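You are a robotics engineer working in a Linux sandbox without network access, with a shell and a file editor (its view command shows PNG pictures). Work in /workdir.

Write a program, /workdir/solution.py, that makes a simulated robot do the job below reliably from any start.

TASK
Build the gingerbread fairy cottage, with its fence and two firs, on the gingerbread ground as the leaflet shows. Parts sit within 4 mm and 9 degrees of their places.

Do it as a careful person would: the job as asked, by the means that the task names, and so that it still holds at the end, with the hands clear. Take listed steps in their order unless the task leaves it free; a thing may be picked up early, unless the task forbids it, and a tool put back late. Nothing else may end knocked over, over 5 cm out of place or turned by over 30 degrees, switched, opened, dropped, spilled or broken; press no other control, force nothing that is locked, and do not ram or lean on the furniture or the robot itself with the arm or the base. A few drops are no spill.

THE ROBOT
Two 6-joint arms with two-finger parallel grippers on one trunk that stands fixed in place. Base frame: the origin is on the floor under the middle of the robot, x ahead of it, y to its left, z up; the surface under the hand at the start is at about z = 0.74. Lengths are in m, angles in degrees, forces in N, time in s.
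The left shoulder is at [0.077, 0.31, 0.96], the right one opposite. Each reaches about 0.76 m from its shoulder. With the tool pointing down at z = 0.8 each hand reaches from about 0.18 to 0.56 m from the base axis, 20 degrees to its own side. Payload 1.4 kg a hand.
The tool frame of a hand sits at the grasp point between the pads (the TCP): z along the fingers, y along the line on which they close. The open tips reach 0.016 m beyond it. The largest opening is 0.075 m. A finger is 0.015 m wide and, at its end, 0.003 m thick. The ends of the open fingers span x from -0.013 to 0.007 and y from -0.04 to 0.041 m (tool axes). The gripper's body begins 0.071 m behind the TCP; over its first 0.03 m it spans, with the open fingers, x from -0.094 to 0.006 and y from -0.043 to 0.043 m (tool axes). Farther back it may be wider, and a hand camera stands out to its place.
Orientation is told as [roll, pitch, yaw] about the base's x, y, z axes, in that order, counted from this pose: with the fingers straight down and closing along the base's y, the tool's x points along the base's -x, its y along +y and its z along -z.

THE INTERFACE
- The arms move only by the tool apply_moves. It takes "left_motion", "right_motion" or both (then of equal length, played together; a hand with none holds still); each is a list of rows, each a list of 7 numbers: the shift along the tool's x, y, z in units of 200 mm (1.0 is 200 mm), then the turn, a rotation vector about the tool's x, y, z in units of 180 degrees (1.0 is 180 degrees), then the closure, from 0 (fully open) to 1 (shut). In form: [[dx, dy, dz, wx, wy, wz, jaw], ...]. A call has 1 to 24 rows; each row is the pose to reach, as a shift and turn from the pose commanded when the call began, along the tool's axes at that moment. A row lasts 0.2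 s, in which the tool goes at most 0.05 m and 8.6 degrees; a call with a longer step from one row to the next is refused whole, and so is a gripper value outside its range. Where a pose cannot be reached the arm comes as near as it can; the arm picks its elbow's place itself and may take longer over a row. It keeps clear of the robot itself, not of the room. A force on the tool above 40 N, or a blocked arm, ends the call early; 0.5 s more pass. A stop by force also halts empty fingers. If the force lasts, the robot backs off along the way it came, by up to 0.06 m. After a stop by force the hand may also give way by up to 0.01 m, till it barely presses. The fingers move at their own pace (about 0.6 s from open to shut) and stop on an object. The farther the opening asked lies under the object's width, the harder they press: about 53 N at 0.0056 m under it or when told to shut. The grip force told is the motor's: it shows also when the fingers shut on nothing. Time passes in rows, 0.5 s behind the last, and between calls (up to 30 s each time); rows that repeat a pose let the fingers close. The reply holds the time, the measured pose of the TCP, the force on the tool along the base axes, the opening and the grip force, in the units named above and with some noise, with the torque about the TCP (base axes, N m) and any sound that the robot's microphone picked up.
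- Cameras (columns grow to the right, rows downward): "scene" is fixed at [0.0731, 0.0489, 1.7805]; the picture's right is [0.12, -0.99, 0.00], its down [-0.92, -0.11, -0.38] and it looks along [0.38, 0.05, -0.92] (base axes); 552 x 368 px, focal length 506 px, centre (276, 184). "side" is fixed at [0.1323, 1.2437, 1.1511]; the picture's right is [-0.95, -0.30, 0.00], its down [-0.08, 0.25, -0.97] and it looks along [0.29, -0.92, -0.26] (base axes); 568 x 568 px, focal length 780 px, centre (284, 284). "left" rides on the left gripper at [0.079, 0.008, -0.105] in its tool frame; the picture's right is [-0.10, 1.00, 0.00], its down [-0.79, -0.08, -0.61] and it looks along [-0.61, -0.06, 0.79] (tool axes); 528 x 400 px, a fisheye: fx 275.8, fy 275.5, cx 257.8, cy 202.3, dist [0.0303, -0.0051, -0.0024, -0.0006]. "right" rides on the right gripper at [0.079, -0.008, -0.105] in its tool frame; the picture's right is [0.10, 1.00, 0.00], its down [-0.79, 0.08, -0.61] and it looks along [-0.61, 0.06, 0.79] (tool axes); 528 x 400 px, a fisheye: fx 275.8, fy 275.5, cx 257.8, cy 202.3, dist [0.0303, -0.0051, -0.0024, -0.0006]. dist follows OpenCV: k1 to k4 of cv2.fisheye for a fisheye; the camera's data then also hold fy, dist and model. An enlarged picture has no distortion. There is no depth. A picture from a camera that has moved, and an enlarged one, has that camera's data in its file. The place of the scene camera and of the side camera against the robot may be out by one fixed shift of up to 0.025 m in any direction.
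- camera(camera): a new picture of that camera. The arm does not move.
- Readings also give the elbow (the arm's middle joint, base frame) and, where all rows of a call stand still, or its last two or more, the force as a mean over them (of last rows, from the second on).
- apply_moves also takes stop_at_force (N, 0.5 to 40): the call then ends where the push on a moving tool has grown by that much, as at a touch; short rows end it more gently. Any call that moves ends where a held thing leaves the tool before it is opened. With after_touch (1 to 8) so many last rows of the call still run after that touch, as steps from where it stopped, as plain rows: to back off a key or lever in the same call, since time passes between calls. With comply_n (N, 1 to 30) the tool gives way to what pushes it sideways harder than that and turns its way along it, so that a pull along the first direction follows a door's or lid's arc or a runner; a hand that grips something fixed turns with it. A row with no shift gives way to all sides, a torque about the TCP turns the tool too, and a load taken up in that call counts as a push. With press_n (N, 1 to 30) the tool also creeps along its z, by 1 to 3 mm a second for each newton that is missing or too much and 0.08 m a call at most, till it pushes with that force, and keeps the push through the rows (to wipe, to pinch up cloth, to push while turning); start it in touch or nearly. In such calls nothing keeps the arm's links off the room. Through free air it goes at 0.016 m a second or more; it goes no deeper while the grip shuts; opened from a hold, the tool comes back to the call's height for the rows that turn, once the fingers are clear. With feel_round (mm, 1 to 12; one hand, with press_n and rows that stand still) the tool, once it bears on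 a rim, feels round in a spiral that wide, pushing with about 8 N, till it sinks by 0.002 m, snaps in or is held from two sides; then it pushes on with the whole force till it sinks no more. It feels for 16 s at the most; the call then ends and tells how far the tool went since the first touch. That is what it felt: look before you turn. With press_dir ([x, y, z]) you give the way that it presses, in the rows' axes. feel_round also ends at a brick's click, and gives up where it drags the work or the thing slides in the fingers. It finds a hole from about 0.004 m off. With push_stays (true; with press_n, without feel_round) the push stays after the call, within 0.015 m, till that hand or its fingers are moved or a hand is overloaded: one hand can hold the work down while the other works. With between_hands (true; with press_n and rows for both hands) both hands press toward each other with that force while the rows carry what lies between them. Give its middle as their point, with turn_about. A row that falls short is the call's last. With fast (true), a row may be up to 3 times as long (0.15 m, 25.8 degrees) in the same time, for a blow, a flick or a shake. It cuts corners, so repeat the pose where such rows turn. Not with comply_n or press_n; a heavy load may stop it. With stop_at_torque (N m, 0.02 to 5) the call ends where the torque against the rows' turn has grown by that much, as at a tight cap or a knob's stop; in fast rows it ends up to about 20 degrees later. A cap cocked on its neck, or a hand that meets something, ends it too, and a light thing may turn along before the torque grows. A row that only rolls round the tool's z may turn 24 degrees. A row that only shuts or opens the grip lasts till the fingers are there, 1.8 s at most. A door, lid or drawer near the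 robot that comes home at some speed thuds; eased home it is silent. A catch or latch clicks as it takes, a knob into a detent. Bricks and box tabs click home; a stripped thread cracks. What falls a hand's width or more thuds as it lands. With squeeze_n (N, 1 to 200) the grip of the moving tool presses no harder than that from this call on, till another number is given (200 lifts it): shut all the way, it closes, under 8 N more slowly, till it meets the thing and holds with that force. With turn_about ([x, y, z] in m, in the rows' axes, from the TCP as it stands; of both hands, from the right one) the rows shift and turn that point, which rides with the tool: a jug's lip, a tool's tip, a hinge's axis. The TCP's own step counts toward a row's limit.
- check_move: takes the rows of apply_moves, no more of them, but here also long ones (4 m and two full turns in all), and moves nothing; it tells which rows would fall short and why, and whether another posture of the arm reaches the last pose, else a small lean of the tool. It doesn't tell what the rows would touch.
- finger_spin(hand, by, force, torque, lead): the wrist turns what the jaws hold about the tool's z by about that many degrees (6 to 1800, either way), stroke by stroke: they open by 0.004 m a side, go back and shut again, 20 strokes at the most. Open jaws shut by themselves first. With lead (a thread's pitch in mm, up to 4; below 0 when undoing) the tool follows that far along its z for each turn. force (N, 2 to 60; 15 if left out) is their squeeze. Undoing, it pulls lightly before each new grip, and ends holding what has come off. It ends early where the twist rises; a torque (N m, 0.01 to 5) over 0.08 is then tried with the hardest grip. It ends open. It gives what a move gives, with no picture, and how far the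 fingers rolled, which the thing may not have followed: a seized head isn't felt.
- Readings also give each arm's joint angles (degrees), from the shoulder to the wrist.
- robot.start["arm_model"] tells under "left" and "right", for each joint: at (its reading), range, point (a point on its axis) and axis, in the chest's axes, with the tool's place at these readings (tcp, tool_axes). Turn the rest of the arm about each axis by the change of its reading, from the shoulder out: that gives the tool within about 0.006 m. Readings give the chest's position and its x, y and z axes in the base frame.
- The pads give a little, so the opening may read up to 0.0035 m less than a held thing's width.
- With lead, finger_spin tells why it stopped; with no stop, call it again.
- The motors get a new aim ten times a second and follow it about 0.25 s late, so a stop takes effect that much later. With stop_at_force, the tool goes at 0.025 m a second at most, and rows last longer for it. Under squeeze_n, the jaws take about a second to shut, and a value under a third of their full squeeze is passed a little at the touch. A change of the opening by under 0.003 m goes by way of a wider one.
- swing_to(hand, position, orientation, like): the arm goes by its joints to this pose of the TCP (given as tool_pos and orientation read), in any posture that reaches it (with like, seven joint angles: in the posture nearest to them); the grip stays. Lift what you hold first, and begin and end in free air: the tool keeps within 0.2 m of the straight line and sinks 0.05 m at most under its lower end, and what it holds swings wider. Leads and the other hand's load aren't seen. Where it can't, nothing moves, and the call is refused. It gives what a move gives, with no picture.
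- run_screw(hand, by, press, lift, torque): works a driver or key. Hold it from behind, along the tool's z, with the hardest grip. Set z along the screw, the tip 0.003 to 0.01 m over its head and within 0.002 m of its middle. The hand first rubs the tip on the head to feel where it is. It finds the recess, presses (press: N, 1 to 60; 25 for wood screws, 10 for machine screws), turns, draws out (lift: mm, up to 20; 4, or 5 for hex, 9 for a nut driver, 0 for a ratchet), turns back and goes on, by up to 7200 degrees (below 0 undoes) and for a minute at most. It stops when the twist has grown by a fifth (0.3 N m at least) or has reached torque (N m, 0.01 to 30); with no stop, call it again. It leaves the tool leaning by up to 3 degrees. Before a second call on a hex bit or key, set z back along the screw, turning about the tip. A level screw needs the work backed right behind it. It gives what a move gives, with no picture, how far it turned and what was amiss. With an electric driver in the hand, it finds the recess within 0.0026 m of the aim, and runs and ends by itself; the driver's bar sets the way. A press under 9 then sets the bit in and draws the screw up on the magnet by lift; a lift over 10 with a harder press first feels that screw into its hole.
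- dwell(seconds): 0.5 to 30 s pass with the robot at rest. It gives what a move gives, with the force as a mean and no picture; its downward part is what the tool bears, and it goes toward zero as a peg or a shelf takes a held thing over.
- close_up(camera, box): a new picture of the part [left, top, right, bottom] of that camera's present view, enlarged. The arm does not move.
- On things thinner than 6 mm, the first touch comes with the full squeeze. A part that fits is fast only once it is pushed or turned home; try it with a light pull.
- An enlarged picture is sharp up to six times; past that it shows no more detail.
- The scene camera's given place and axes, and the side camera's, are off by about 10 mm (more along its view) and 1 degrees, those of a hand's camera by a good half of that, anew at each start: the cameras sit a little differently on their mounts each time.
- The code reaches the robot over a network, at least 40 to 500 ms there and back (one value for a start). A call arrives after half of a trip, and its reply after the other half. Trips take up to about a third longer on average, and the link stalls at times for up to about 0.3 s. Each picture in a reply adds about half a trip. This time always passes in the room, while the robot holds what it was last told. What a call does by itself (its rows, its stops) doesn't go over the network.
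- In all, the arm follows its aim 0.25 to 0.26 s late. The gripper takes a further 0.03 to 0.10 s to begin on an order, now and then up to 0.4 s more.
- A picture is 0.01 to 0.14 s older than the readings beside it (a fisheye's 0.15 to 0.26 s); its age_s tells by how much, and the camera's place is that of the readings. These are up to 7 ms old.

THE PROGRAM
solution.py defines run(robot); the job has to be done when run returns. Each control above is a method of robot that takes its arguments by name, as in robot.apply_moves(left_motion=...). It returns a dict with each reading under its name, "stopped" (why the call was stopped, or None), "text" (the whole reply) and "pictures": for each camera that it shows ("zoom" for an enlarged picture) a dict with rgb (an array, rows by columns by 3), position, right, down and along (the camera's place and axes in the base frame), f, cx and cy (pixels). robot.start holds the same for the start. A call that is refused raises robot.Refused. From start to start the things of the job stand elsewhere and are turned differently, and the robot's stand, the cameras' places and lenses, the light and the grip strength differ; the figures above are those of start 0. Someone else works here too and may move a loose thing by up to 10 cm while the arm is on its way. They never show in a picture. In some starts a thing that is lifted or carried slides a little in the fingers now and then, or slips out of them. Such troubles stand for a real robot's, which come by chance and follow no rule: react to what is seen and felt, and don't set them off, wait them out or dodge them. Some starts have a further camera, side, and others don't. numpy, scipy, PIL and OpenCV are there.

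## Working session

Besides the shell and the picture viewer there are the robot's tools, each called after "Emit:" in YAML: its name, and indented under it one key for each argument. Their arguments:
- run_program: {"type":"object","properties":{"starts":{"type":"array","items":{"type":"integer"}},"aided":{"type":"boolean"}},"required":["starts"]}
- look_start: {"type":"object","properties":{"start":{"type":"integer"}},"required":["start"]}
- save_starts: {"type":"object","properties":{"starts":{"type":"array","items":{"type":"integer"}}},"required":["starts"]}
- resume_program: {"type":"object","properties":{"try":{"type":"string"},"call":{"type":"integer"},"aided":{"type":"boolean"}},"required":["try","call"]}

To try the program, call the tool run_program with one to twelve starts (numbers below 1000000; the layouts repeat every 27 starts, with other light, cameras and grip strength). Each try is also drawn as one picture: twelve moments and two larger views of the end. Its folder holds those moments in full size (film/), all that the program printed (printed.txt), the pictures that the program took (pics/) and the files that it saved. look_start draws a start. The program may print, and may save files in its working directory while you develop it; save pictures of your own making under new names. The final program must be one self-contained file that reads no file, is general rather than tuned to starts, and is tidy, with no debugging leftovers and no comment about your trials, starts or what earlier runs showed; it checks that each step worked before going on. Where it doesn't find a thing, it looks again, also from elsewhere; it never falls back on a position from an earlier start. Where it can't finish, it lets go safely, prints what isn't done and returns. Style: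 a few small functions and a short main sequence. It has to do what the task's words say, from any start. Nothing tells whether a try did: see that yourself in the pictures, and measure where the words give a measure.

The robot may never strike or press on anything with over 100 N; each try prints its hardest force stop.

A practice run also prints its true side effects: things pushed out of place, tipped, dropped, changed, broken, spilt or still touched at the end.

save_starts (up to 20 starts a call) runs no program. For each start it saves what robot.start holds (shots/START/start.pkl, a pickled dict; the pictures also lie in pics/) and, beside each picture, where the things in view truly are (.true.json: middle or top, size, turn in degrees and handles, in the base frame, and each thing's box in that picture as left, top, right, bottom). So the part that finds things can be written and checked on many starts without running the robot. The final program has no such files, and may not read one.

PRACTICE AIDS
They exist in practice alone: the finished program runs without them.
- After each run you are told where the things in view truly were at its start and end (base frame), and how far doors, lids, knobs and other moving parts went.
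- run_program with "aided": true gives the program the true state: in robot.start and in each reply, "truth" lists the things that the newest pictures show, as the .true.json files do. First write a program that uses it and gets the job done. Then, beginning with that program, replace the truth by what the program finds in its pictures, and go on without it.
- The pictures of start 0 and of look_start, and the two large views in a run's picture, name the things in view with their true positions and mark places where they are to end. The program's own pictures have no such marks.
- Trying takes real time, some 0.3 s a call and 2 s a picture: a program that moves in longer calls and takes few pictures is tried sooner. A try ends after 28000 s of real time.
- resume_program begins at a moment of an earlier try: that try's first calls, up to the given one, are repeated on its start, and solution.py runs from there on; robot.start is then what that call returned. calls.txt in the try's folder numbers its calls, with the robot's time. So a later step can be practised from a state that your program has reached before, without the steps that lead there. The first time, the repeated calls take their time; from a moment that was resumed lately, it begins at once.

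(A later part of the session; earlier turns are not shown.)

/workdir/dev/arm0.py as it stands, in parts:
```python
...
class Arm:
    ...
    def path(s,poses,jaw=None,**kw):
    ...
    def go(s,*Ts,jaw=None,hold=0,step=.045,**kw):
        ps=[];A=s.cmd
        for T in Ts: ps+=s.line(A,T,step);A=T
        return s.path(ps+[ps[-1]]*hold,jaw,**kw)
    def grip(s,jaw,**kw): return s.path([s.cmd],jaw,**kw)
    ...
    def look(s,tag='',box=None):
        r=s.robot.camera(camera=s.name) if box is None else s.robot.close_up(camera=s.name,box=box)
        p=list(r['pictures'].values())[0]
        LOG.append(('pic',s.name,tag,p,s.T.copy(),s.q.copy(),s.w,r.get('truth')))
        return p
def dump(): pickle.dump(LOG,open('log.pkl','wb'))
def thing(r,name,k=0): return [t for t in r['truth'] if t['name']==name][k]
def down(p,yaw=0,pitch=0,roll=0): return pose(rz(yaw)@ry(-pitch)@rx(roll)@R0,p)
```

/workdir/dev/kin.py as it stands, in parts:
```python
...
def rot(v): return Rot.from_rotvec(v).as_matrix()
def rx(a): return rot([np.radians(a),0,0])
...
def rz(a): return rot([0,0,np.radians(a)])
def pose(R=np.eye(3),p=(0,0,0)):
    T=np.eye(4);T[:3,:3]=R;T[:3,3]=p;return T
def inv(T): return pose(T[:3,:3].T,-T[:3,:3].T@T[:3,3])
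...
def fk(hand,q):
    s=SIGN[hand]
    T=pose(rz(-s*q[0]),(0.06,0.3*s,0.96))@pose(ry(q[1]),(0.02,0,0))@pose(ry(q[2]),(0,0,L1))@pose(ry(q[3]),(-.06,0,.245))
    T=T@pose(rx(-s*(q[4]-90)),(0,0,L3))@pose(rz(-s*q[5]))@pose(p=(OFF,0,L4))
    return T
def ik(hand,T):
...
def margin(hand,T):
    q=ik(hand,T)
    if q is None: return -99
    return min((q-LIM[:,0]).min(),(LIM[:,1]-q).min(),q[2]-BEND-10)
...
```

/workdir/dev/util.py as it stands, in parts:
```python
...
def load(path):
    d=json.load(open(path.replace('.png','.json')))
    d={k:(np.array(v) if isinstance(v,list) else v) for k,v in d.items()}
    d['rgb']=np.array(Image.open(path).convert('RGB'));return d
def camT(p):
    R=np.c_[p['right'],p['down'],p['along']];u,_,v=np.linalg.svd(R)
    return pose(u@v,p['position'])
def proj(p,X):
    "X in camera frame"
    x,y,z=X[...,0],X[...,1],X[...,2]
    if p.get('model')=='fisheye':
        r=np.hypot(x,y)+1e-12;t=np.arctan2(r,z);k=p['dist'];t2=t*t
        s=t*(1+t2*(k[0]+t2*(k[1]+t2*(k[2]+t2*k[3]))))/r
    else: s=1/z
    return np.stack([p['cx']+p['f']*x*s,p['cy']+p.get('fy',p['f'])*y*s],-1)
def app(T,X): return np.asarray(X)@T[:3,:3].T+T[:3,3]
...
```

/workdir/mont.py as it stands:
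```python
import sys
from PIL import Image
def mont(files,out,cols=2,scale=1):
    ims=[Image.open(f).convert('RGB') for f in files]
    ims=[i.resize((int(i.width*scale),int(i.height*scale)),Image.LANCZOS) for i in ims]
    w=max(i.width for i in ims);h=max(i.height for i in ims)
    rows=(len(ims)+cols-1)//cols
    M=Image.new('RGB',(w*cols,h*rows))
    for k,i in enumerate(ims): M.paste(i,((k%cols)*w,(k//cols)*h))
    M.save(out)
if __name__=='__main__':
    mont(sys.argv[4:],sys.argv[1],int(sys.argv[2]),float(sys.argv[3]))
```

Emit:
run_program:
  starts: [8,10,11]
  aided: true

```text
start 8: the program ran to its end; ended at 47 s after 32 calls; force stops 0; side effects: none; picture: runs/005_start8/film.png
truly, at the start (base frame, m): gingerbread ground middle [0.476, 0.065, 0.751], turned -93.0 degrees; doorway gable middle [0.515, 0.381, 0.811], turned -100.0 degrees; window gable middle [0.564, 0.373, 0.811], turned -100.0 degrees; cottage door middle [0.476, -0.213, 0.775], turned -100.0 degrees; cottage fence middle [0.46, -0.308, 0.771], turned -100.0 degrees; cottage wall middle [0.412, 0.399, 0.776], turned -100.0 degrees; forked fir half middle [0.524, -0.231, 0.788], turned -100.0 degrees; pointed fir half middle [0.573, -0.239, 0.792], turned -100.0 degrees; cottage wall middle [0.461, 0.391, 0.776], turned -100.0 degrees; forked fir half middle [0.506, -0.333, 0.788], turned -100.0 degrees; pointed fir half middle [0.555, -0.342, 0.792], turned -100.0 degrees; cottage roof middle [0.284, 0.369, 0.76], turned -155.0 degrees; cottage roof middle [0.255, 0.217, 0.76], turned -176.0 degrees; wafer ridge roll middle [0.289, -0.143, 0.761], turned -78.0 degrees; moss brownie middle [0.338, -0.48, 0.758], turned -90.0 degrees; marble roof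 board middle [0.284, 0.331, 0.744], turned -91.0 degrees
truly, at the end (base frame, m): gingerbread ground middle [0.498, 0.125, 0.751], turned -88.0 degrees; doorway gable middle [0.515, 0.382, 0.811], turned -100.0 degrees; window gable middle [0.564, 0.373, 0.811], turned -100.0 degrees; cottage door middle [0.539, -0.214, 0.775], turned -101.0 degrees; cottage fence middle [0.521, -0.317, 0.771], turned -102.0 degrees; cottage wall middle [0.412, 0.399, 0.776], turned -100.0 degrees; forked fir half middle [0.59, -0.235, 0.788], turned -102.0 degrees; pointed fir half middle [0.64, -0.245, 0.792], turned -102.0 degrees; cottage wall middle [0.461, 0.391, 0.776], turned -100.0 degrees; forked fir half middle [0.565, -0.336, 0.788], turned -102.0 degrees; pointed fir half middle [0.614, -0.346, 0.792], turned -102.0 degrees; cottage roof middle [0.284, 0.369, 0.76], turned -155.0 degrees; cottage roof middle [0.255, 0.217, 0.76], turned -176.0 degrees; wafer ridge roll middle [0.289, -0.143, 0.761], turned -78.0 degrees; fir drying rack middle [0.576, -0.285, 0.749], turned -102.0 degrees; marble wafer board middle [0.282, -0.192, 0.748], turned -79.0 degrees
wall start 1797879348.3951285
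[ 4.3     1.2     2.1    -0.4    -0.2    -0.0007]
[ 0.2     1.6    -3.4     0.3857  0.4596  0.    ]
[ 1.1     0.5     0.6    -0.0172 -0.0985  0.2   ]
[-0.7    -0.5    -2.7     0.2848  0.5088 -0.4013]
[ 0.      0.9    -4.     -0.0917  0.4998  0.1581]
[ 0.223   1.5     3.     -0.0007 -0.4    -0.2   ] [ 3.3 -1.1 -1.3]
push [-14.277    2.9      2.4      0.709    2.5975  -0.4158] [-2.6  0.8  4.3]
push [-32.077    3.7      3.2      1.1422   6.192   -0.8587] [-5.2 -0.7  4.7]
push [-35.877    4.3      7.       1.2366   7.2934  -0.6756] [-4.9 -0.4  6. ]
push [-31.277    1.7      8.8      0.6224   6.5978  -0.4341] [-5.   1.3  5.9]
push [-33.577    0.2      9.8      0.5303   7.0977  -0.5303] [-5.   0.2  5.9]
{'name': 'gingerbread ground', 'centre': [0.498, 0.125, 0.751], 'size': [0.32, 0.22, 0.022], 'yaw': -88.0, 'tilt': 0, 'foot_top_z': [0.74, 0.762]}
push [-0.4     2.1     1.8     0.0005 -0.3     0.2   ] [-1.5  0.5  0.1]
push [-12.9      1.1      2.5     -0.2047   2.6996   0.2047] [-3.7  0.1  0.9]
push [-10.8      1.3      3.5     -0.2019   2.1998   0.1038] [-2.7  1.7  1. ]
push [-10.2      1.       3.6     -0.1018   2.0999   0.1018] [-4.2  0.1  2.3]
push [-9.2     1.3     4.3    -0.1018  2.0999  0.1018] [-4.4  1.3  2.5]
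{'name': 'cottage fence', 'centre': [0.521, -0.317, 0.771], 'size': [0.09, 0.007, 0.05], 'yaw': -102.0, 'tilt': 9, 'foot_top_z': [0.746, 0.796]}
wall end 1797879429.2239382

start 10: the program ran to its end; ended at 39 s after 32 calls; force stops 0; side effects: none; picture: runs/005_start10/film.png
truly, at the start (base frame, m): gingerbread ground middle [0.518, 0.013, 0.751], turned -88.0 degrees; doorway gable middle [0.555, 0.296, 0.811], turned -93.0 degrees; window gable middle [0.605, 0.293, 0.811], turned -93.0 degrees; cottage door middle [0.44, -0.235, 0.775], turned -89.0 degrees; cottage fence middle [0.441, -0.332, 0.771], turned -89.0 degrees; cottage wall middle [0.451, 0.301, 0.776], turned -93.0 degrees; forked fir half middle [0.49, -0.244, 0.788], turned -89.0 degrees; pointed fir half middle [0.54, -0.243, 0.792], turned -89.0 degrees; cottage wall middle [0.501, 0.298, 0.776], turned -93.0 degrees; forked fir half middle [0.491, -0.348, 0.788], turned -89.0 degrees; pointed fir half middle [0.541, -0.347, 0.792], turned -89.0 degrees; cottage roof middle [0.35, 0.423, 0.76], turned -5.0 degrees; cottage roof middle [0.337, 0.273, 0.76], turned -5.0 degrees; wafer ridge roll middle [0.627, -0.235, 0.746], turned -33.0 degrees; marble roof board middle [0.344, 0.348, 0.744], turned -95.0 degrees; moss brownie middle [0.388, -0.53, 0.758], turned -90.0 degrees
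truly, at the end (base frame, m): gingerbread ground middle [0.522, 0.014, 0.751], turned -88.0 degrees; doorway gable middle [0.555, 0.296, 0.811], turned -93.0 degrees; window gable middle [0.605, 0.293, 0.811], turned -93.0 degrees; cottage door middle [0.498, -0.236, 0.775], turned -89.0 degrees; cottage fence middle [0.503, -0.344, 0.771], turned -89.0 degrees; cottage wall middle [0.451, 0.301, 0.776], turned -93.0 degrees; forked fir half middle [0.548, -0.245, 0.788], turned -89.0 degrees; pointed fir half middle [0.598, -0.244, 0.792], turned -89.0 degrees; cottage wall middle [0.501, 0.298, 0.776], turned -93.0 degrees; forked fir half middle [0.555, -0.349, 0.788], turned -89.0 degrees; pointed fir half middle [0.599, -0.348, 0.792], turned -89.0 degrees; cottage roof middle [0.35, 0.423, 0.76], turned -5.0 degrees; cottage roof middle [0.337, 0.273, 0.76], turned -5.0 degrees; wafer ridge roll middle [0.655, -0.242, 0.746], turned 155.0 degrees; marble wafer board middle [0.348, -0.28, 0.748], turned -90.0 degrees; fir drying rack middle [0.549, -0.297, 0.749], turned -89.0 degrees
wall start 1797879346.792039
[-33.1     72.8     11.2     -0.2996  -0.5003   0.0987]
[-34.2     74.2      7.8      0.0768  -0.0641   0.3   ]
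[-33.      74.1     10.8     -0.1666  -0.3771   0.4003]
[-34.4     72.8      7.1      0.2964   0.2866  -0.0003]
[-33.5     74.3      7.6     -0.0005   0.3      0.2   ]
[-32.8831  73.4     11.6      0.2005  -0.5998   0.101 ] [ 0.8 -0.1  0.5]
push [-33.0831  73.2     10.3      0.2     -0.5      0.0009] [-2.1 -0.4  0.1]
push [-32.7831  73.      11.5      0.2     -0.6      0.001 ] [-1.6  0.8 -0.3]
push [-33.7831  73.2     11.2      0.2005  -0.5998   0.101 ] [-2.3 -0.1  0. ]
push [-47.0831  75.4     10.4      1.2039   2.2978  -0.2241] [-3.8 -0.1  0.3]
push [-63.2831  76.2     10.6      1.7191   5.8936  -0.4871] [-6.3  1.2  0.1]
{'name': 'gingerbread ground', 'centre': [0.522, 0.014, 0.751], 'size': [0.32, 0.22, 0.022], 'yaw': -88.0, 'tilt': 0, 'foot_top_z': [0.74, 0.762]}
push [ 1.1    -0.4     1.5     0.1005 -0.1997  0.3002] [-0.2 -0.4  0.8]
push [-13.7     -0.3      4.4     -0.0079   3.       0.2999] [-1.3  0.3  2.6]
push [-12.1     -0.1      5.6     -0.0094   2.7      0.3999] [-3.4  0.6  2.4]
push [-12.1      0.3      5.9     -0.0094   2.7      0.3999] [-4.   0.5  1.8]
push [-13.      -0.1      6.4      0.0924   2.9003   0.2974] [-8.4 -0.5  2.5]
{'name': 'cottage fence', 'centre': [0.503, -0.344, 0.771], 'size': [0.09, 0.007, 0.05], 'yaw': -89.0, 'tilt': 9, 'foot_top_z': [0.746, 0.796]}
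wall end 1797879417.359427

start 11: the program ran to its end; ended at 36 s after 32 calls; force stops 0; side effects: none; picture: runs/005_start11/film.png
truly, at the start (base frame, m): gingerbread ground middle [0.402, 0.006, 0.751], turned -91.0 degrees; doorway gable middle [0.424, 0.318, 0.811], turned -87.0 degrees; window gable middle [0.474, 0.321, 0.811], turned -87.0 degrees; cottage door middle [0.346, -0.229, 0.775], turned -91.0 degrees; cottage fence middle [0.344, -0.326, 0.771], turned -91.0 degrees; cottage wall middle [0.32, 0.312, 0.776], turned -87.0 degrees; forked fir half middle [0.396, -0.24, 0.788], turned -91.0 degrees; pointed fir half middle [0.446, -0.241, 0.792], turned -91.0 degrees; cottage wall middle [0.37, 0.315, 0.776], turned -87.0 degrees; forked fir half middle [0.394, -0.344, 0.788], turned -91.0 degrees; pointed fir half middle [0.444, -0.345, 0.792], turned -91.0 degrees; cottage roof middle [0.219, 0.42, 0.76], turned -1.0 degrees; cottage roof middle [0.216, 0.27, 0.76], turned -1.0 degrees; wafer ridge roll middle [0.665, -0.317, 0.746], turned -179.0 degrees; marble wafer board middle [0.248, -0.28, 0.748], turned -90.0 degrees; fir drying rack middle [0.395, -0.292, 0.749], turned -91.0 degrees
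truly, at the end (base frame, m): gingerbread ground middle [0.434, 0.006, 0.751], turned -91.0 degrees; doorway gable middle [0.424, 0.318, 0.811], turned -87.0 degrees; window gable middle [0.474, 0.321, 0.811], turned -87.0 degrees; cottage door middle [0.404, -0.229, 0.775], turned -92.0 degrees; cottage fence middle [0.404, -0.333, 0.771], turned -92.0 degrees; cottage wall middle [0.32, 0.312, 0.776], turned -87.0 degrees; forked fir half middle [0.456, -0.24, 0.788], turned -92.0 degrees; pointed fir half middle [0.503, -0.242, 0.792], turned -92.0 degrees; cottage wall middle [0.37, 0.315, 0.776], turned -87.0 degrees; forked fir half middle [0.451, -0.345, 0.788], turned -92.0 degrees; pointed fir half middle [0.5, -0.346, 0.792], turned -92.0 degrees; cottage roof middle [0.219, 0.42, 0.76], turned -1.0 degrees; cottage roof middle [0.216, 0.27, 0.76], turned -1.0 degrees; wafer ridge roll middle [0.665, -0.317, 0.746], turned -179.0 degrees; marble wafer board middle [0.248, -0.28, 0.748], turned -90.0 degrees; fir drying rack middle [0.453, -0.293, 0.749], turned -92.0 degrees
wall start 1797879345.9745014
[-1.9    -1.1     3.1    -0.3998  0.1007 -0.1997]
[ 0.5     1.2    -1.4     0.3207  0.3836  0.2   ]
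[-0.3  0.5  1.5 -0.  -0.   0.2]
[-0.4    -0.1    -1.9     0.21    0.2364 -0.1003]
[ 0.5     0.5    -2.      0.0902  0.3002  0.242 ]
[ 1.1756 -0.8     3.     -0.1002 -0.1999 -0.1002] [0.5 0.5 0.7]
push [-0.0244 -0.5     1.5    -0.1    -0.2    -0.0002] [-1.4  1.1  0. ]
push [-10.8244  -0.1      2.       0.3066   1.8989  -0.4049] [-3.4  0.8  0.5]
push [-25.7244   2.2      4.4      0.6345   4.9957  -0.8257] [-4.4 -0.1  1.9]
push [-34.4244   4.6      7.1      1.1543   7.091   -0.967 ] [-5.8 -0.4  4.8]
push [-31.1244   4.7      8.       0.934    6.6951  -0.6519] [-8.2  2.5  5.3]
{'name': 'gingerbread ground', 'centre': [0.434, 0.006, 0.751], 'size': [0.32, 0.22, 0.022], 'yaw': -91.0, 'tilt': 0, 'foot_top_z': [0.74, 0.762]}
push [-0.8     0.5     0.5     0.0002 -0.2     0.1   ] [-1.1 -0.7  0.5]
push [-17.7      0.2      2.4     -0.203    3.4998   0.1061] [-3.5  0.4  3. ]
push [-16.1      0.2      3.7     -0.1999   3.4      0.0059] [-2.9  0.5  1.2]
push [-12.6      0.8      2.9     -0.1022   2.4999   0.1022] [-2.6  0.9  1.8]
push [-17.3      0.6      5.1     -0.1031   3.5999   0.1031] [-3.6  1.7  2.7]
{'name': 'cottage fence', 'centre': [0.404, -0.333, 0.771], 'size': [0.09, 0.007, 0.05], 'yaw': -92.0, 'tilt': 9, 'foot_top_z': [0.746, 0.796]}
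wall end 1797879414.818387
```

```bash
cd /workdir; ls runs; for d in runs/00[5-7]*; do cat $d/printed.txt; done
```

```text
002_start0
003_start10
004_start0
005_start10
005_start11
005_start8
wall start 1797879346.792039
[-33.1     72.8     11.2     -0.2996  -0.5003   0.0987]
[-34.2     74.2      7.8      0.0768  -0.0641   0.3   ]
[-33.      74.1     10.8     -0.1666  -0.3771   0.4003]
[-34.4     72.8      7.1      0.2964   0.2866  -0.0003]
[-33.5     74.3      7.6     -0.0005   0.3      0.2   ]
[-32.8831  73.4     11.6      0.2005  -0.5998   0.101 ] [ 0.8 -0.1  0.5]
push [-33.0831  73.2     10.3      0.2     -0.5      0.0009] [-2.1 -0.4  0.1]
push [-32.7831  73.      11.5      0.2     -0.6      0.001 ] [-1.6  0.8 -0.3]
push [-33.7831  73.2     11.2      0.2005  -0.5998   0.101 ] [-2.3 -0.1  0. ]
push [-47.0831  75.4     10.4      1.2039   2.2978  -0.2241] [-3.8 -0.1  0.3]
push [-63.2831  76.2     10.6      1.7191   5.8936  -0.4871] [-6.3  1.2  0.1]
{'name': 'gingerbread ground', 'centre': [0.522, 0.014, 0.751], 'size': [0.32, 0.22, 0.022], 'yaw': -88.0, 'tilt': 0, 'foot_top_z': [0.74, 0.762]}
push [ 1.1    -0.4     1.5     0.1005 -0.1997  0.3002] [-0.2 -0.4  0.8]
push [-13.7     -0.3      4.4     -0.0079   3.       0.2999] [-1.3  0.3  2.6]
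push [-12.1     -0.1      5.6     -0.0094   2.7      0.3999] [-3.4  0.6  2.4]
push [-12.1      0.3      5.9     -0.0094   2.7      0.3999] [-4.   0.5  1.8]
push [-13.      -0.1      6.4      0.0924   2.9003   0.2974] [-8.4 -0.5  2.5]
{'name': 'cottage fence', 'centre': [0.503, -0.344, 0.771], 'size': [0.09, 0.007, 0.05], 'yaw': -89.0, 'tilt': 9, 'foot_top_z': [0.746, 0.796]}
wall end 1797879417.359427
wall start 1797879345.9745014
[-1.9    -1.1     3.1    -0.3998  0.1007 -0.1997]
[ 0.5     1.2    -1.4     0.3207  0.3836  0.2   ]
[-0.3  0.5  1.5 -0.  -0.   0.2]
[-0.4    -0.1    -1.9     0.21    0.2364 -0.1003]
[ 0.5     0.5    -2.      0.0902  0.3002  0.242 ]
[ 1.1756 -0.8     3.     -0.1002 -0.1999 -0.1002] [0.5 0.5 0.7]
push [-0.0244 -0.5     1.5    -0.1    -0.2    -0.0002] [-1.4  1.1  0. ]
push [-10.8244  -0.1      2.       0.3066   1.8989  -0.4049] [-3.4  0.8  0.5]
push [-25.7244   2.2      4.4      0.6345   4.9957  -0.8257] [-4.4 -0.1  1.9]
push [-34.4244   4.6      7.1      1.1543   7.091   -0.967 ] [-5.8 -0.4  4.8]
push [-31.1244   4.7      8.       0.934    6.6951  -0.6519] [-8.2  2.5  5.3]
{'name': 'gingerbread ground', 'centre': [0.434, 0.006, 0.751], 'size': [0.32, 0.22, 0.022], 'yaw': -91.0, 'tilt': 0, 'foot_top_z': [0.74, 0.762]}
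push [-0.8     0.5     0.5     0.0002 -0.2     0.1   ] [-1.1 -0.7  0.5]
push [-17.7      0.2      2.4     -0.203    3.4998   0.1061] [-3.5  0.4  3. ]
push [-16.1      0.2      3.7     -0.1999   3.4      0.0059] [-2.9  0.5  1.2]
push [-12.6      0.8      2.9     -0.1022   2.4999   0.1022] [-2.6  0.9  1.8]
push [-17.3      0.6      5.1     -0.1031   3.5999   0.1031] [-3.6  1.7  2.7]
{'name': 'cottage fence', 'centre': [0.404, -0.333, 0.771], 'size': [0.09, 0.007, 0.05], 'yaw': -92.0, 'tilt': 9, 'foot_top_z': [0.746, 0.796]}
wall end 1797879414.818387
wall start 1797879348.3951285
[ 4.3     1.2     2.1    -0.4    -0.2    -0.0007]
[ 0.2     1.6    -3.4     0.3857  0.4596  0.    ]
[ 1.1     0.5     0.6    -0.0172 -0.0985  0.2   ]
[-0.7    -0.5    -2.7     0.2848  0.5088 -0.4013]
[ 0.      0.9    -4.     -0.0917  0.4998  0.1581]
[ 0.223   1.5     3.     -0.0007 -0.4    -0.2   ] [ 3.3 -1.1 -1.3]
push [-14.277    2.9      2.4      0.709    2.5975  -0.4158] [-2.6  0.8  4.3]
push [-32.077    3.7      3.2      1.1422   6.192   -0.8587] [-5.2 -0.7  4.7]
push [-35.877    4.3      7.       1.2366   7.2934  -0.6756] [-4.9 -0.4  6. ]
push [-31.277    1.7      8.8      0.6224   6.5978  -0.4341] [-5.   1.3  5.9]
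push [-33.577    0.2      9.8      0.5303   7.0977  -0.5303] [-5.   0.2  5.9]
{'name': 'gingerbread ground', 'centre': [0.498, 0.125, 0.751], 'size': [0.32, 0.22, 0.022], 'yaw': -88.0, 'tilt': 0, 'foot_top_z': [0.74, 0.762]}
push [-0.4     2.1     1.8     0.0005 -0.3     0.2   ] [-1.5  0.5  0.1]
push [-12.9      1.1      2.5     -0.2047   2.6996   0.2047] [-3.7  0.1  0.9]
push [-10.8      1.3      3.5     -0.2019   2.1998   0.1038] [-2.7  1.7  1. ]
push [-10.2      1.       3.6     -0.1018   2.0999   0.1018] [-4.2  0.1  2.3]
push [-9.2     1.3     4.3    -0.1018  2.0999  0.1018] [-4.4  1.3  2.5]
{'name': 'cottage fence', 'centre': [0.521, -0.317, 0.771], 'size': [0.09, 0.007, 0.05], 'yaw': -102.0, 'tilt': 9, 'foot_top_z': [0.746, 0.796]}
wall end 1797879429.2239382
```

```bash
cd /workdir
cat runs/005_start10/calls.txt | head -3; cd dev; python3 - <<'E'
from arm0 import *
L=pickle.load(open('../runs/005_start10/log.pkl','rb'))
print(L[0][3].keys())
print({k:v for k,v in L[0][3].items() if not k.startswith(('right','truth'))})
E
cd ..; python3 mont.py v/a.png 3 1 runs/005_start8/pics/0{03,05,07,09,11,12,14}*.png runs/005_start8/pics/02?_right.png; ls runs/005_start8/pics/*.png
```

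```text
1 2.8 s apply_moves
2 3.0 s camera
3 5.1 s apply_moves
dict_keys(['stopped', 't', 'left_tool_pos', 'left_orientation', 'left_contact_force', 'left_moment', 'left_width', 'left_finger_force', 'left_joint angles', 'left_elbow', 'left hand out of reach, approached as far as the arm can', 'right_tool_pos', 'right_orientation', 'right_contact_force', 'right_moment', 'right_width', 'right_finger_force', 'right_joint angles', 'right_elbow', "left joints allow a turn about the tool's z of", 'chest position', 'chest axes', 'truth'])
{'stopped': None, 't': 2.8, 'left_tool_pos': [0.4349, 0.0858, 0.9412], 'left_orientation': [-0.3, -0.5, 0.1], 'left_contact_force': [-9.1, 3.7, -2.7], 'left_moment': [-0.03, -0.01, 0.0], 'left_width': 0.0749, 'left_finger_force': 0.1, 'left_joint angles': [27.1, 49.6, 0.0, 42.6, 87.3, 90.0, 27.2], 'left_elbow': [0.2562, 0.199, 1.1333], 'left hand out of reach, approached as far as the arm can': 'row 10 (row 10: joint 4 at its end (1 is at the shoulder); short by 0.04 m and 0.0 degrees)', "left joints allow a turn about the tool's z of": [10.0, -90.0], 'chest position': [-0.0, 0.0002, 0.96], 'chest axes': [[1.0, 0.0, 0.0], [0.0, 1.0, 0.0], [0.0, 0.0, 1.0]]}
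runs/005_start8/pics/000_left.png
runs/005_start8/pics/000_right.png
runs/005_start8/pics/000_scene.png
runs/005_start8/pics/000_side.png
runs/005_start8/pics/002_left.png
runs/005_start8/pics/005_left.png
runs/005_start8/pics/007_left.png
runs/005_start8/pics/010_left.png
runs/005_start8/pics/012_left.png
runs/005_start8/pics/013_zoom.png
runs/005_start8/pics/016_left.png
runs/005_start8/pics/026_scene.png
runs/005_start8/pics/028_right.png
runs/005_start8/pics/039_scene.pngTraceback (most recent call last):
  File "/workdir/mont.py", line 12, in <module>
    mont(sys.argv[4:],sys.argv[1],int(sys.argv[2]),float(sys.argv[3]))
    ~~~~^^^^^^^^^^^^^^^^^^^^^^^^^^^^^^^^^^^^^^^^^^^^^^^^^^^^^^^^^^^^^^
  File "/workdir/mont.py", line 4, in mont
    ims=[Image.open(f).convert('RGB') for f in files]
         ~~~~~~~~~~^^^
    fp = builtins.open(filename, "rb")
FileNotFoundError: [Errno 2] No such file or directory: 'runs/005_start8/pics/003*.png'
```

View /workdir/v/a.png

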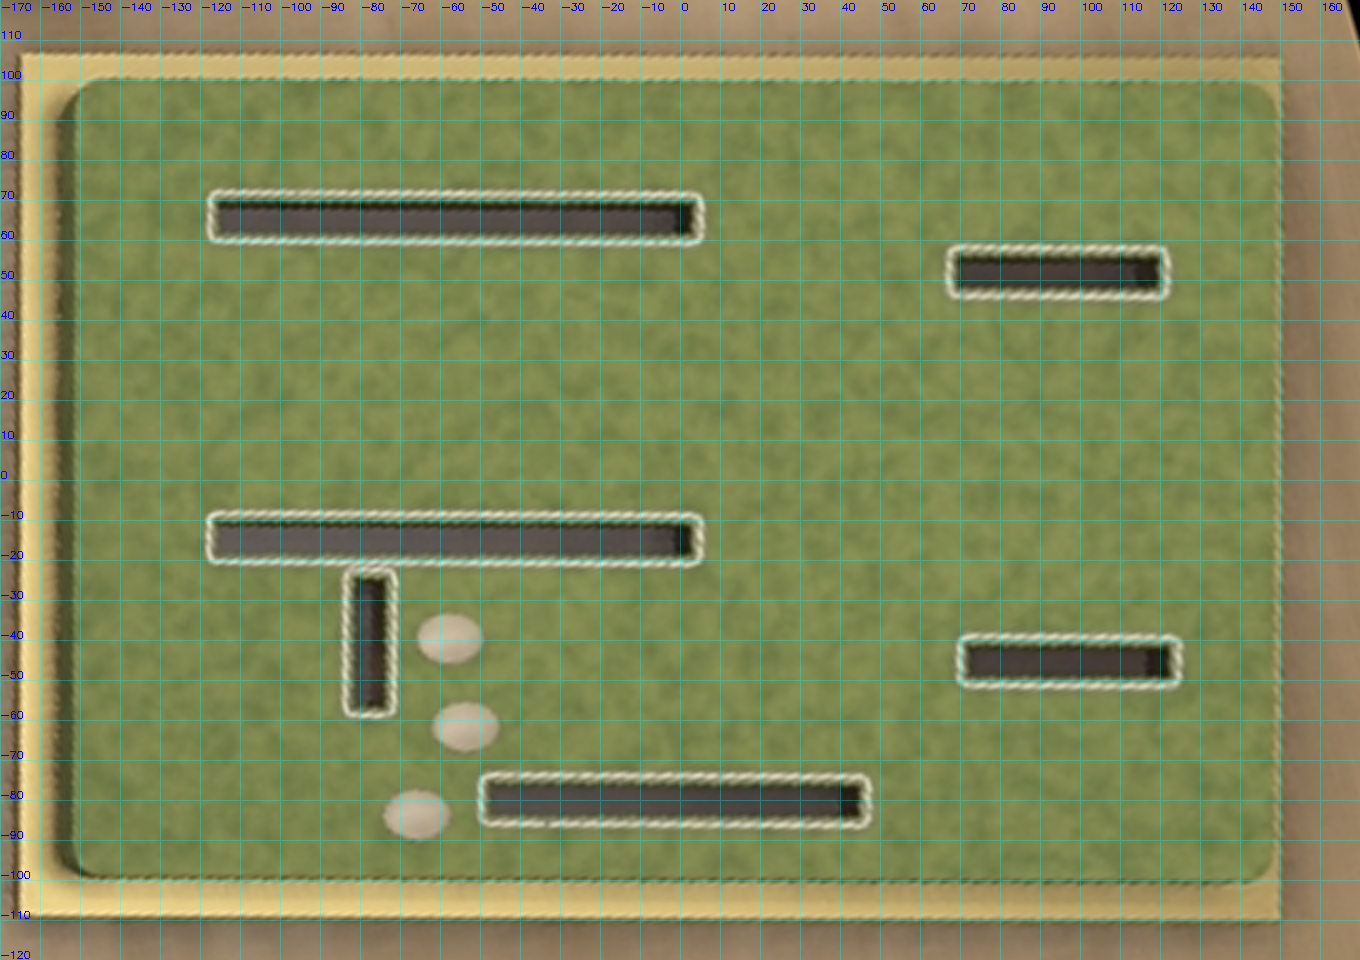

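```bash
cd /workdir; python3 mont.py v/a.png 3 1 runs/005_start8/pics/0{02,05,07,10,12,16}_left.png runs/005_start8/pics/013_zoom.png runs/005_start8/pics/028_right.png
```

```text
(no output)
```

View /workdir/v/a.png

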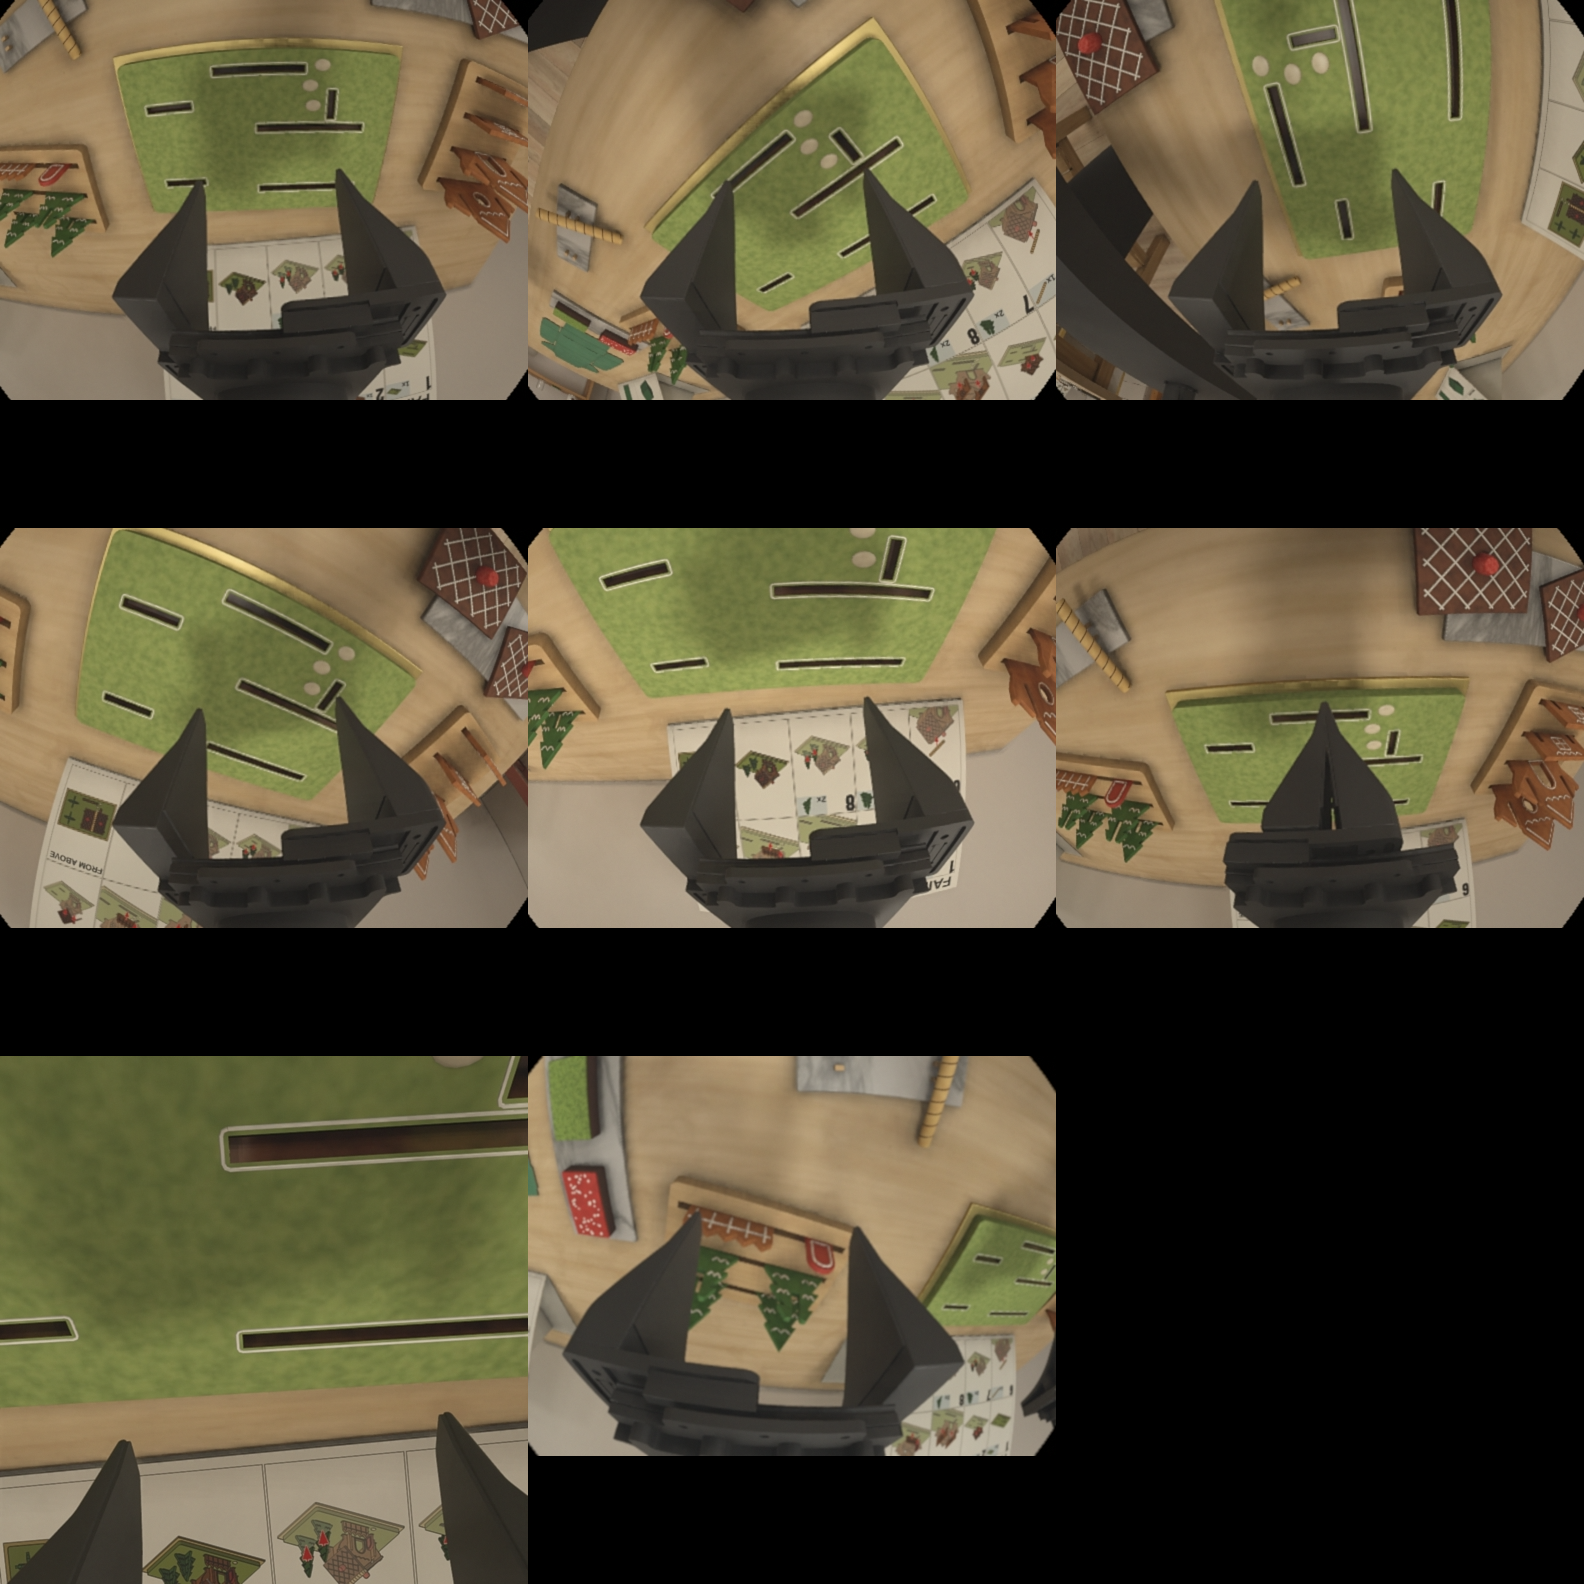

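```bash
cd /workdir/dev; cat > gfit.py <<'E'
from util import *
from scipy.optimize import least_squares
SL=np.array([[-55,65,61,6],[-55,-15,61,6],[-76,-40.5,6,18],[0,-80,48,6],[96,52,27,6],[99,-45,27,6]],float)
def ring_pts(SL,step=3,base=SL.copy()):
    P=[];D=[]
    for (x,y,a,b),(_,_,a0,b0) in zip(SL,base):
        for s in(1,-1):
            n=max(2,int(2*(a0-2.5)/step))
            for t in np.linspace(-1,1,n): P.append((x+t*(a-2.5),y+s*b,.3));D.append((1,0,0))
            n=max(3,int(2*(b0-2.5)/step))
            for t in np.linspace(-1,1,n): P.append((x+s*a,y+t*(b-2.5),.3));D.append((0,1,0))
    return np.array(P)/1e3,np.array(D,float)
def samp(im,uv): return cv2.remap(im,uv[...,0].astype(np.float32),uv[...,1].astype(np.float32),cv2.INTER_LINEAR)
def geo(p,T,P,D):
    uv=proj(p,app(T,P));t=proj(p,app(T,P+1e-4*D))-uv;t/=np.linalg.norm(t,axis=1)[:,None]
    return uv,np.c_[-t[:,1],t[:,0]]
def white(p):
    b=p['rgb'].astype(np.float32)[...,2];return b
def ridge(p,uv,n,reach,w=1.5):
    im=white(p);s=np.arange(-reach-4,reach+4.01,.25)
    pr=samp(im,uv[:,None]+s[None,:,None]*n[:,None])
    from scipy.ndimage import gaussian_filter1d as g
    r=-g(pr,4*.7,axis=1,order=2)[:,16:-16];s=s[16:-16]
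    k=np.clip((r*np.exp(-.5*(s/reach)**2)).argmax(1),1,len(s)-2);i=np.arange(len(k))
    for _ in range(3): k=np.clip(k+np.sign(r[i,k+1]-r[i,k-1]).astype(int)*(np.maximum(r[i,k+1],r[i,k-1])>r[i,k]),1,len(s)-2)
    a,b,c=r[i,k-1],r[i,k],r[i,k+1]
    return s[k]+.25*np.clip(.5*(a-c)/(a-2*b+c-1e-9),-1,1),b*16
def tw(x): return pose(rot(x[:3]),x[3:6])
def fit(p,T,SL=SL):
    P,D=ring_pts(SL)
    im=white(p);r=cv2.GaussianBlur(im,(0,0),1)-cv2.GaussianBlur(im,(0,0),3)
    r=cv2.GaussianBlur(np.clip(r,0,12),(0,0),1.5)
    best=(-1,)
    z=p['f']/276
    for a in np.arange(-6,6.1,1.5):
      for sc in (.96,1,1.04):
        uv=proj(p,app(T,P));c=uv.mean(0);uv=(uv-c)@rz(a)[:2,:2].T*sc+c
        g=np.arange(-36,37,2)*z;S=np.stack(np.meshgrid(g,g),-1).reshape(-1,2)
        v=samp(r,S[:,None]+uv[None,::2]).sum(1)
        if v.max()>best[0]: best=(v.max(),uv+S[v.argmax()])
    x=least_squares(lambda x:(proj(p,app(T@tw(x),P))-best[1]).ravel(),np.zeros(6)).x;T=T@tw(x)
    for reach in(4,3,3,2,2,1.5,1.5):
        uv,n=geo(p,T,P,D);o,q=ridge(p,uv,n,reach*max(1,z*.6));ok=q>4
        tgt=uv+o[:,None]*n
        f=lambda x:((proj(p,app(T@tw(x),P))-tgt)*n).sum(1)[ok]
        x=least_squares(f,np.zeros(6),loss='cauchy',f_scale=reach/5).x;res=f(x);T=T@tw(x)
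    return T,dict(ok=ok,tgt=tgt,n=n,res=res)
E
python3 - <<'E'
from gfit import *
import pickle
obs=[]
for s in (8,10,11):
    for e in pickle.load(open(f'../runs/005_start{s}/log.pkl','rb')):
        if e[0]=='pic' and e[2].startswith('ground'):
            p=e[3];g=[t for t in e[7] if t['name']=='gingerbread ground'][0]
            G=pose(rz(g['yaw']),(*g['centre'][:2],.762))
            T,m=fit(p,inv(camT(p))@G)
            C=G@inv(T)   # true camera
            X=inv(e[4])@camT(p)
            Tt=C@inv(X)
            print(s,e[2],m['ok'].sum(),np.median(abs(m['res'])).round(2),'q',e[5],'dp',((Tt[:3,3]-e[4][:3,3])*1e3).round(1),'dR',np.degrees(Rot.from_matrix(Tt[:3,:3]@e[4][:3,:3].T).as_rotvec()).round(2),'tool',np.degrees(Rot.from_matrix(e[4][:3,:3].T@Tt[:3,:3]).as_rotvec()).round(2))
            obs.append((p,T,m))
print(X)
def f(x):
    S=x[:24].reshape(6,4);P,D=ring_pts(S)
    r=[((proj(p,app(T@tw(x[24+6*i:30+6*i]),P))-m['tgt'])*m['n']).sum(1)[m['ok']] for i,(p,T,m) in enumerate(obs)]
    return np.r_[np.concatenate(r),100*(S[0,:2]-SL[0,:2]),100*(S[1,:2]-SL[1,:2])]
x=least_squares(f,np.r_[SL.ravel(),np.zeros(6*len(obs))],loss='cauchy',f_scale=.3,x_scale='jac').x
print(x[:24].reshape(6,4).round(2),np.median(abs(f(x))))
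E
```

```text
8 ground 315 0.18 q [29.3 51.5 41.3 86.9 89.7 29.3] dp [-5.  -2.5  8.2] dR [0.94 0.23 0.39] tool [-0.95  0.22 -0.39]
8 ground 255 0.11 q [ 29.8  39.   80.6  61.   90.1 -10.2] dp [-7.2  3.6  8.1] dR [0.76 0.3  0.48] tool [-0.39  0.72 -0.48]
8 ground 293 0.11 q [ 37.7  44.8  69.5  65.6  90.1 -62.1] dp [-3.2 12.5  7.2] dR [0.8  0.72 0.53] tool [ 0.85  0.67 -0.53]
8 ground 323 0.12 q [27.9 45.9 66.2 68.5 90.  57.5] dp [-2.4 -6.1  6.6] dR [ 1.44 -0.02  0.11] tool [-1.24 -0.73 -0.12]
8 ground 268 0.11 q [ 31.2  37.7  80.9  40.1 102.4  29. ] dp [-9.5 -2.7  2.1] dR [0.95 0.38 0.37] tool [-1.02  0.38  0.06]
8 groundzoom 160 0.08 q [ 31.2  37.7  80.9  40.1 102.4  29. ] dp [-8.4 -2.2  1.1] dR [0.89 0.34 0.3 ] tool [-0.94  0.34  0.1 ]
10 ground 327 0.14 q [27.1 49.6 42.6 87.3 90.  27.2] dp [-0.   3.7  4.4] dR [ 3.23 -1.69 -3.65] tool [-3.19 -1.68  3.69]
10 ground 242 0.12 q [ 26.8  37.   81.1  61.9  90.1 -12.9] dp [5.8 3.3 5.4] dR [ 3.27 -1.77 -3.79] tool [-3.65  0.72  3.79]
10 ground 316 0.12 q [ 34.9  42.4  71.4  65.8  90.1 -64.6] dp [10.1 -1.2  6.9] dR [ 2.79 -2.45 -3.55] tool [-1.95  3.14  3.58]
10 ground 308 0.13 q [25.1 44.7 66.  69.7 90.1 55.1] dp [-2.6  0.6  2.5] dR [ 3.22 -1.46 -3.95] tool [-2.07 -2.91  3.93]
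10 ground 334 0.13 q [ 28.3  36.1  81.   40.9 101.5  26.3] dp [-1.7  2.5  4.1] dR [ 4.03 -1.51 -2.08] tool [-2.78 -1.53  3.57]
10 groundzoom 182 0.09 q [ 28.3  36.1  81.   40.9 101.5  26.3] dp [-1.4  1.7  2.9] dR [ 4.18 -1.56 -1.92] tool [-2.99 -1.58  3.49]
11 ground 307 0.19 q [41.3 41.  59.5 79.3 89.6 41.1] dp [-3.9 -3.7  4.9] dR [-0.63  0.9   3.12] tool [ 0.64  0.87 -3.12]
11 ground 256 0.11 q [42.4 33.3 89.4 57.8 89.9  2.6] dp [-6.4  0.5  3.3] dR [-0.68  0.36  3.36] tool [ 0.78 -0.16 -3.35]
11 ground 290 0.13 q [ 49.8  41.5  75.   63.5  90.  -49.9] dp [-7.   9.   1.7] dR [-0.91  0.53  3.45] tool [ 0.37 -0.99 -3.45]
11 ground 323 0.13 q [39.5 38.3 79.  63.  90.  69.4] dp [-0.8 -5.2  3.6] dR [-0.38  0.63  3.  ] tool [ 0.02  0.75 -2.99]
11 ground 268 0.12 q [ 43.2  33.2  87.4  41.  106.8  40.7] dp [-5.7 -2.9  1.6] dR [-1.64  0.84  2.61] tool [ 0.4   0.85 -3.05]
11 groundzoom 0 nan q [ 43.2  33.2  87.4  41.  106.8  40.7] dp [-35.8 849.8  48.2] dR [-0.94 -0.22  3.25] tool [-0.5  -0.21 -3.34]
[[-0.0981 -0.7869 -0.6092  0.0793]
 [ 0.9952 -0.0769 -0.0609  0.0076]
 [ 0.001  -0.6122  0.7907 -0.1045]
 [ 0.      0.      0.      1.    ]]
[[-55.    65.    60.82   5.93]
 [-55.   -15.    60.89   5.94]
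 [-75.95 -40.94   5.96  18.09]
 [ -0.12 -79.88  47.92   5.96]
 [ 94.84  52.08  26.91   5.83]
 [ 97.63 -44.83  26.95   5.93]] 0.11118945319521213
numpy/_core/fromnumeric.py:3860: RuntimeWarning: Mean of empty slice.
  return _methods._mean(a, axis=axis, dtype=dtype,
numpy/_core/_methods.py:144: RuntimeWarning: invalid value encountered in scalar divide
  ret = ret.dtype.type(ret / rcount)
```

```bash
cd /workdir
cat >> dev/arm0.py <<'E'
def jpath(arm,T,step=.045,ang=8):
    "joint-space interpolation to T"
    a=ik(arm.name,arm.cmd);b=ik(arm.name,T);assert margin(arm.name,T)>0,(ik(arm.name,T),T)
    for n in range(1,200):
        ps=[arm.cmd]+[fk(arm.name,a+(b-a)*k/n) for k in range(1,n+1)]
        if all(np.linalg.norm(A[:3,3]-B[:3,3])<step and np.degrees(Rot.from_matrix(A[:3,:3].T@B[:3,:3]).magnitude())<ang for A,B in zip(ps,ps[1:])): return ps[1:]
def jgo(arm,T,hold=0,jaw=None,**kw):
    ps=jpath(arm,T);return arm.path(ps+[ps[-1]]*hold,jaw,**kw)
def box_for(p,X,half):
    u,v=proj(p,app(inv(camT(p)),np.array(X)));h,w=p['rgb'].shape[:2]
    return [float(max(0,u-half)),float(max(0,v-half)),float(min(w,u+half)),float(min(h,v+half))]
E
cat > solution.py <<'E'
import sys; sys.path.insert(0,'/workdir/dev')
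from arm0 import *
def cam_pose(arm,p): return inv(arm.T)@camT(p)
def aim(hand,X,C,target):
    "tool pose with the camera at C looking at target"
    z=np.array(target)-C;z/=np.linalg.norm(z);best=None
    for a in range(0,360,5):
      for tilt in (0,8,16):
        x=np.cross([0,0,1],z);x/=np.linalg.norm(x);R=np.c_[x,np.cross(z,x),z]@rz(a)@rx(-tilt)
        T=pose(R,C)@inv(X);m=min(margin(hand,T),25)
        if best is None or m>best[0]: best=(m,T)
    return best
def run(robot):
    L=Arm(robot,'left');R=Arm(robot,'right');S=robot.start
    XC={a.name:cam_pose(a,S['pictures'][a.name]) for a in(L,R)}
    g=thing(S,'gingerbread ground');gx,gy,_=g['centre']
    job={0.402:'left',0.359:'right'}.get(round(gx,3)) if gy<.02 else 'calib'
    if job=='calib':
        rng=np.random.default_rng(0)
        for A in(L,R):
            home=A.cmd.copy();k=0
            while k<16:
                T=down((gx+rng.uniform(-.1,.1),gy+rng.uniform(-.1,.1)-.04*(A is R),rng.uniform(.84,.95)),rng.uniform(-130,130),0)
                T[:3,:3]=rot(np.radians([*rng.uniform(-28,28,2),0]))@T[:3,:3]
                C=T@XC[A.name];c=app(inv(C),np.array([gx,gy,.762]));u=proj(S['pictures'][A.name],c)
                if margin(A.name,T)<4 or not(150<u[0]<380 and 50<u[1]<170) or C[2,3]<.93: continue
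                jgo(A,T,hold=2);A.look('ground');k+=1
            jgo(A,home)
        dump();return
    A,B=(L,R) if job=='left' else (R,L);s=1 if A is L else -1
    names=['cottage wall','doorway gable','window gable'] if A is L else ['cottage door','cottage fence','forked fir half','pointed fir half']
    for i,n in enumerate(names):
        t=thing(S,n);x,y,_=t['centre'];top=t['foot_top_z'][1];yaw=t['yaw'];h=t['size'][2]
        if t['tilt']: x+=.004
        yaw=yaw if A is R else yaw+180
        dz=.004
        jgo(A,down((x,y,top+.05),yaw),jaw=.55,hold=1);A.look('pre '+n)
        A.go(down((x,y,top-dz),yaw),hold=2);A.grip(1,squeeze_n=20);print(n,A.w,A.r[A.name+'_finger_force'])
        A.go(down((x,y,top+.06),yaw),hold=1);A.look('held '+n)
        P=np.array([.36,.08*s,.99]);jgo(A,down(P,0),hold=2)
        c=P-[0,0,h/2-dz]
        for j,off in enumerate([(0,-.2*s,.08),(.05,-.19*s,.08)]):
            m,T=aim(B.name,XC[B.name],c+off,c);print(m)
            jgo(B,T,hold=2);p=B.look('view '+n)
            B.look('zoom '+n,box_for(p,c,max(h,t['size'][0])*.72/.215*276))
        A.look('held2 '+n);A.look('heldzoom '+n,[160,20,360,220])
        jgo(B,down((.27,-.42*s,.97)))
        jgo(A,down((.38+.03*i,.02*s,.77+h),0));A.grip(0);A.go(down((.38,.05*s,.95),0))
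    dump()
E
```

```text
(no output)
```

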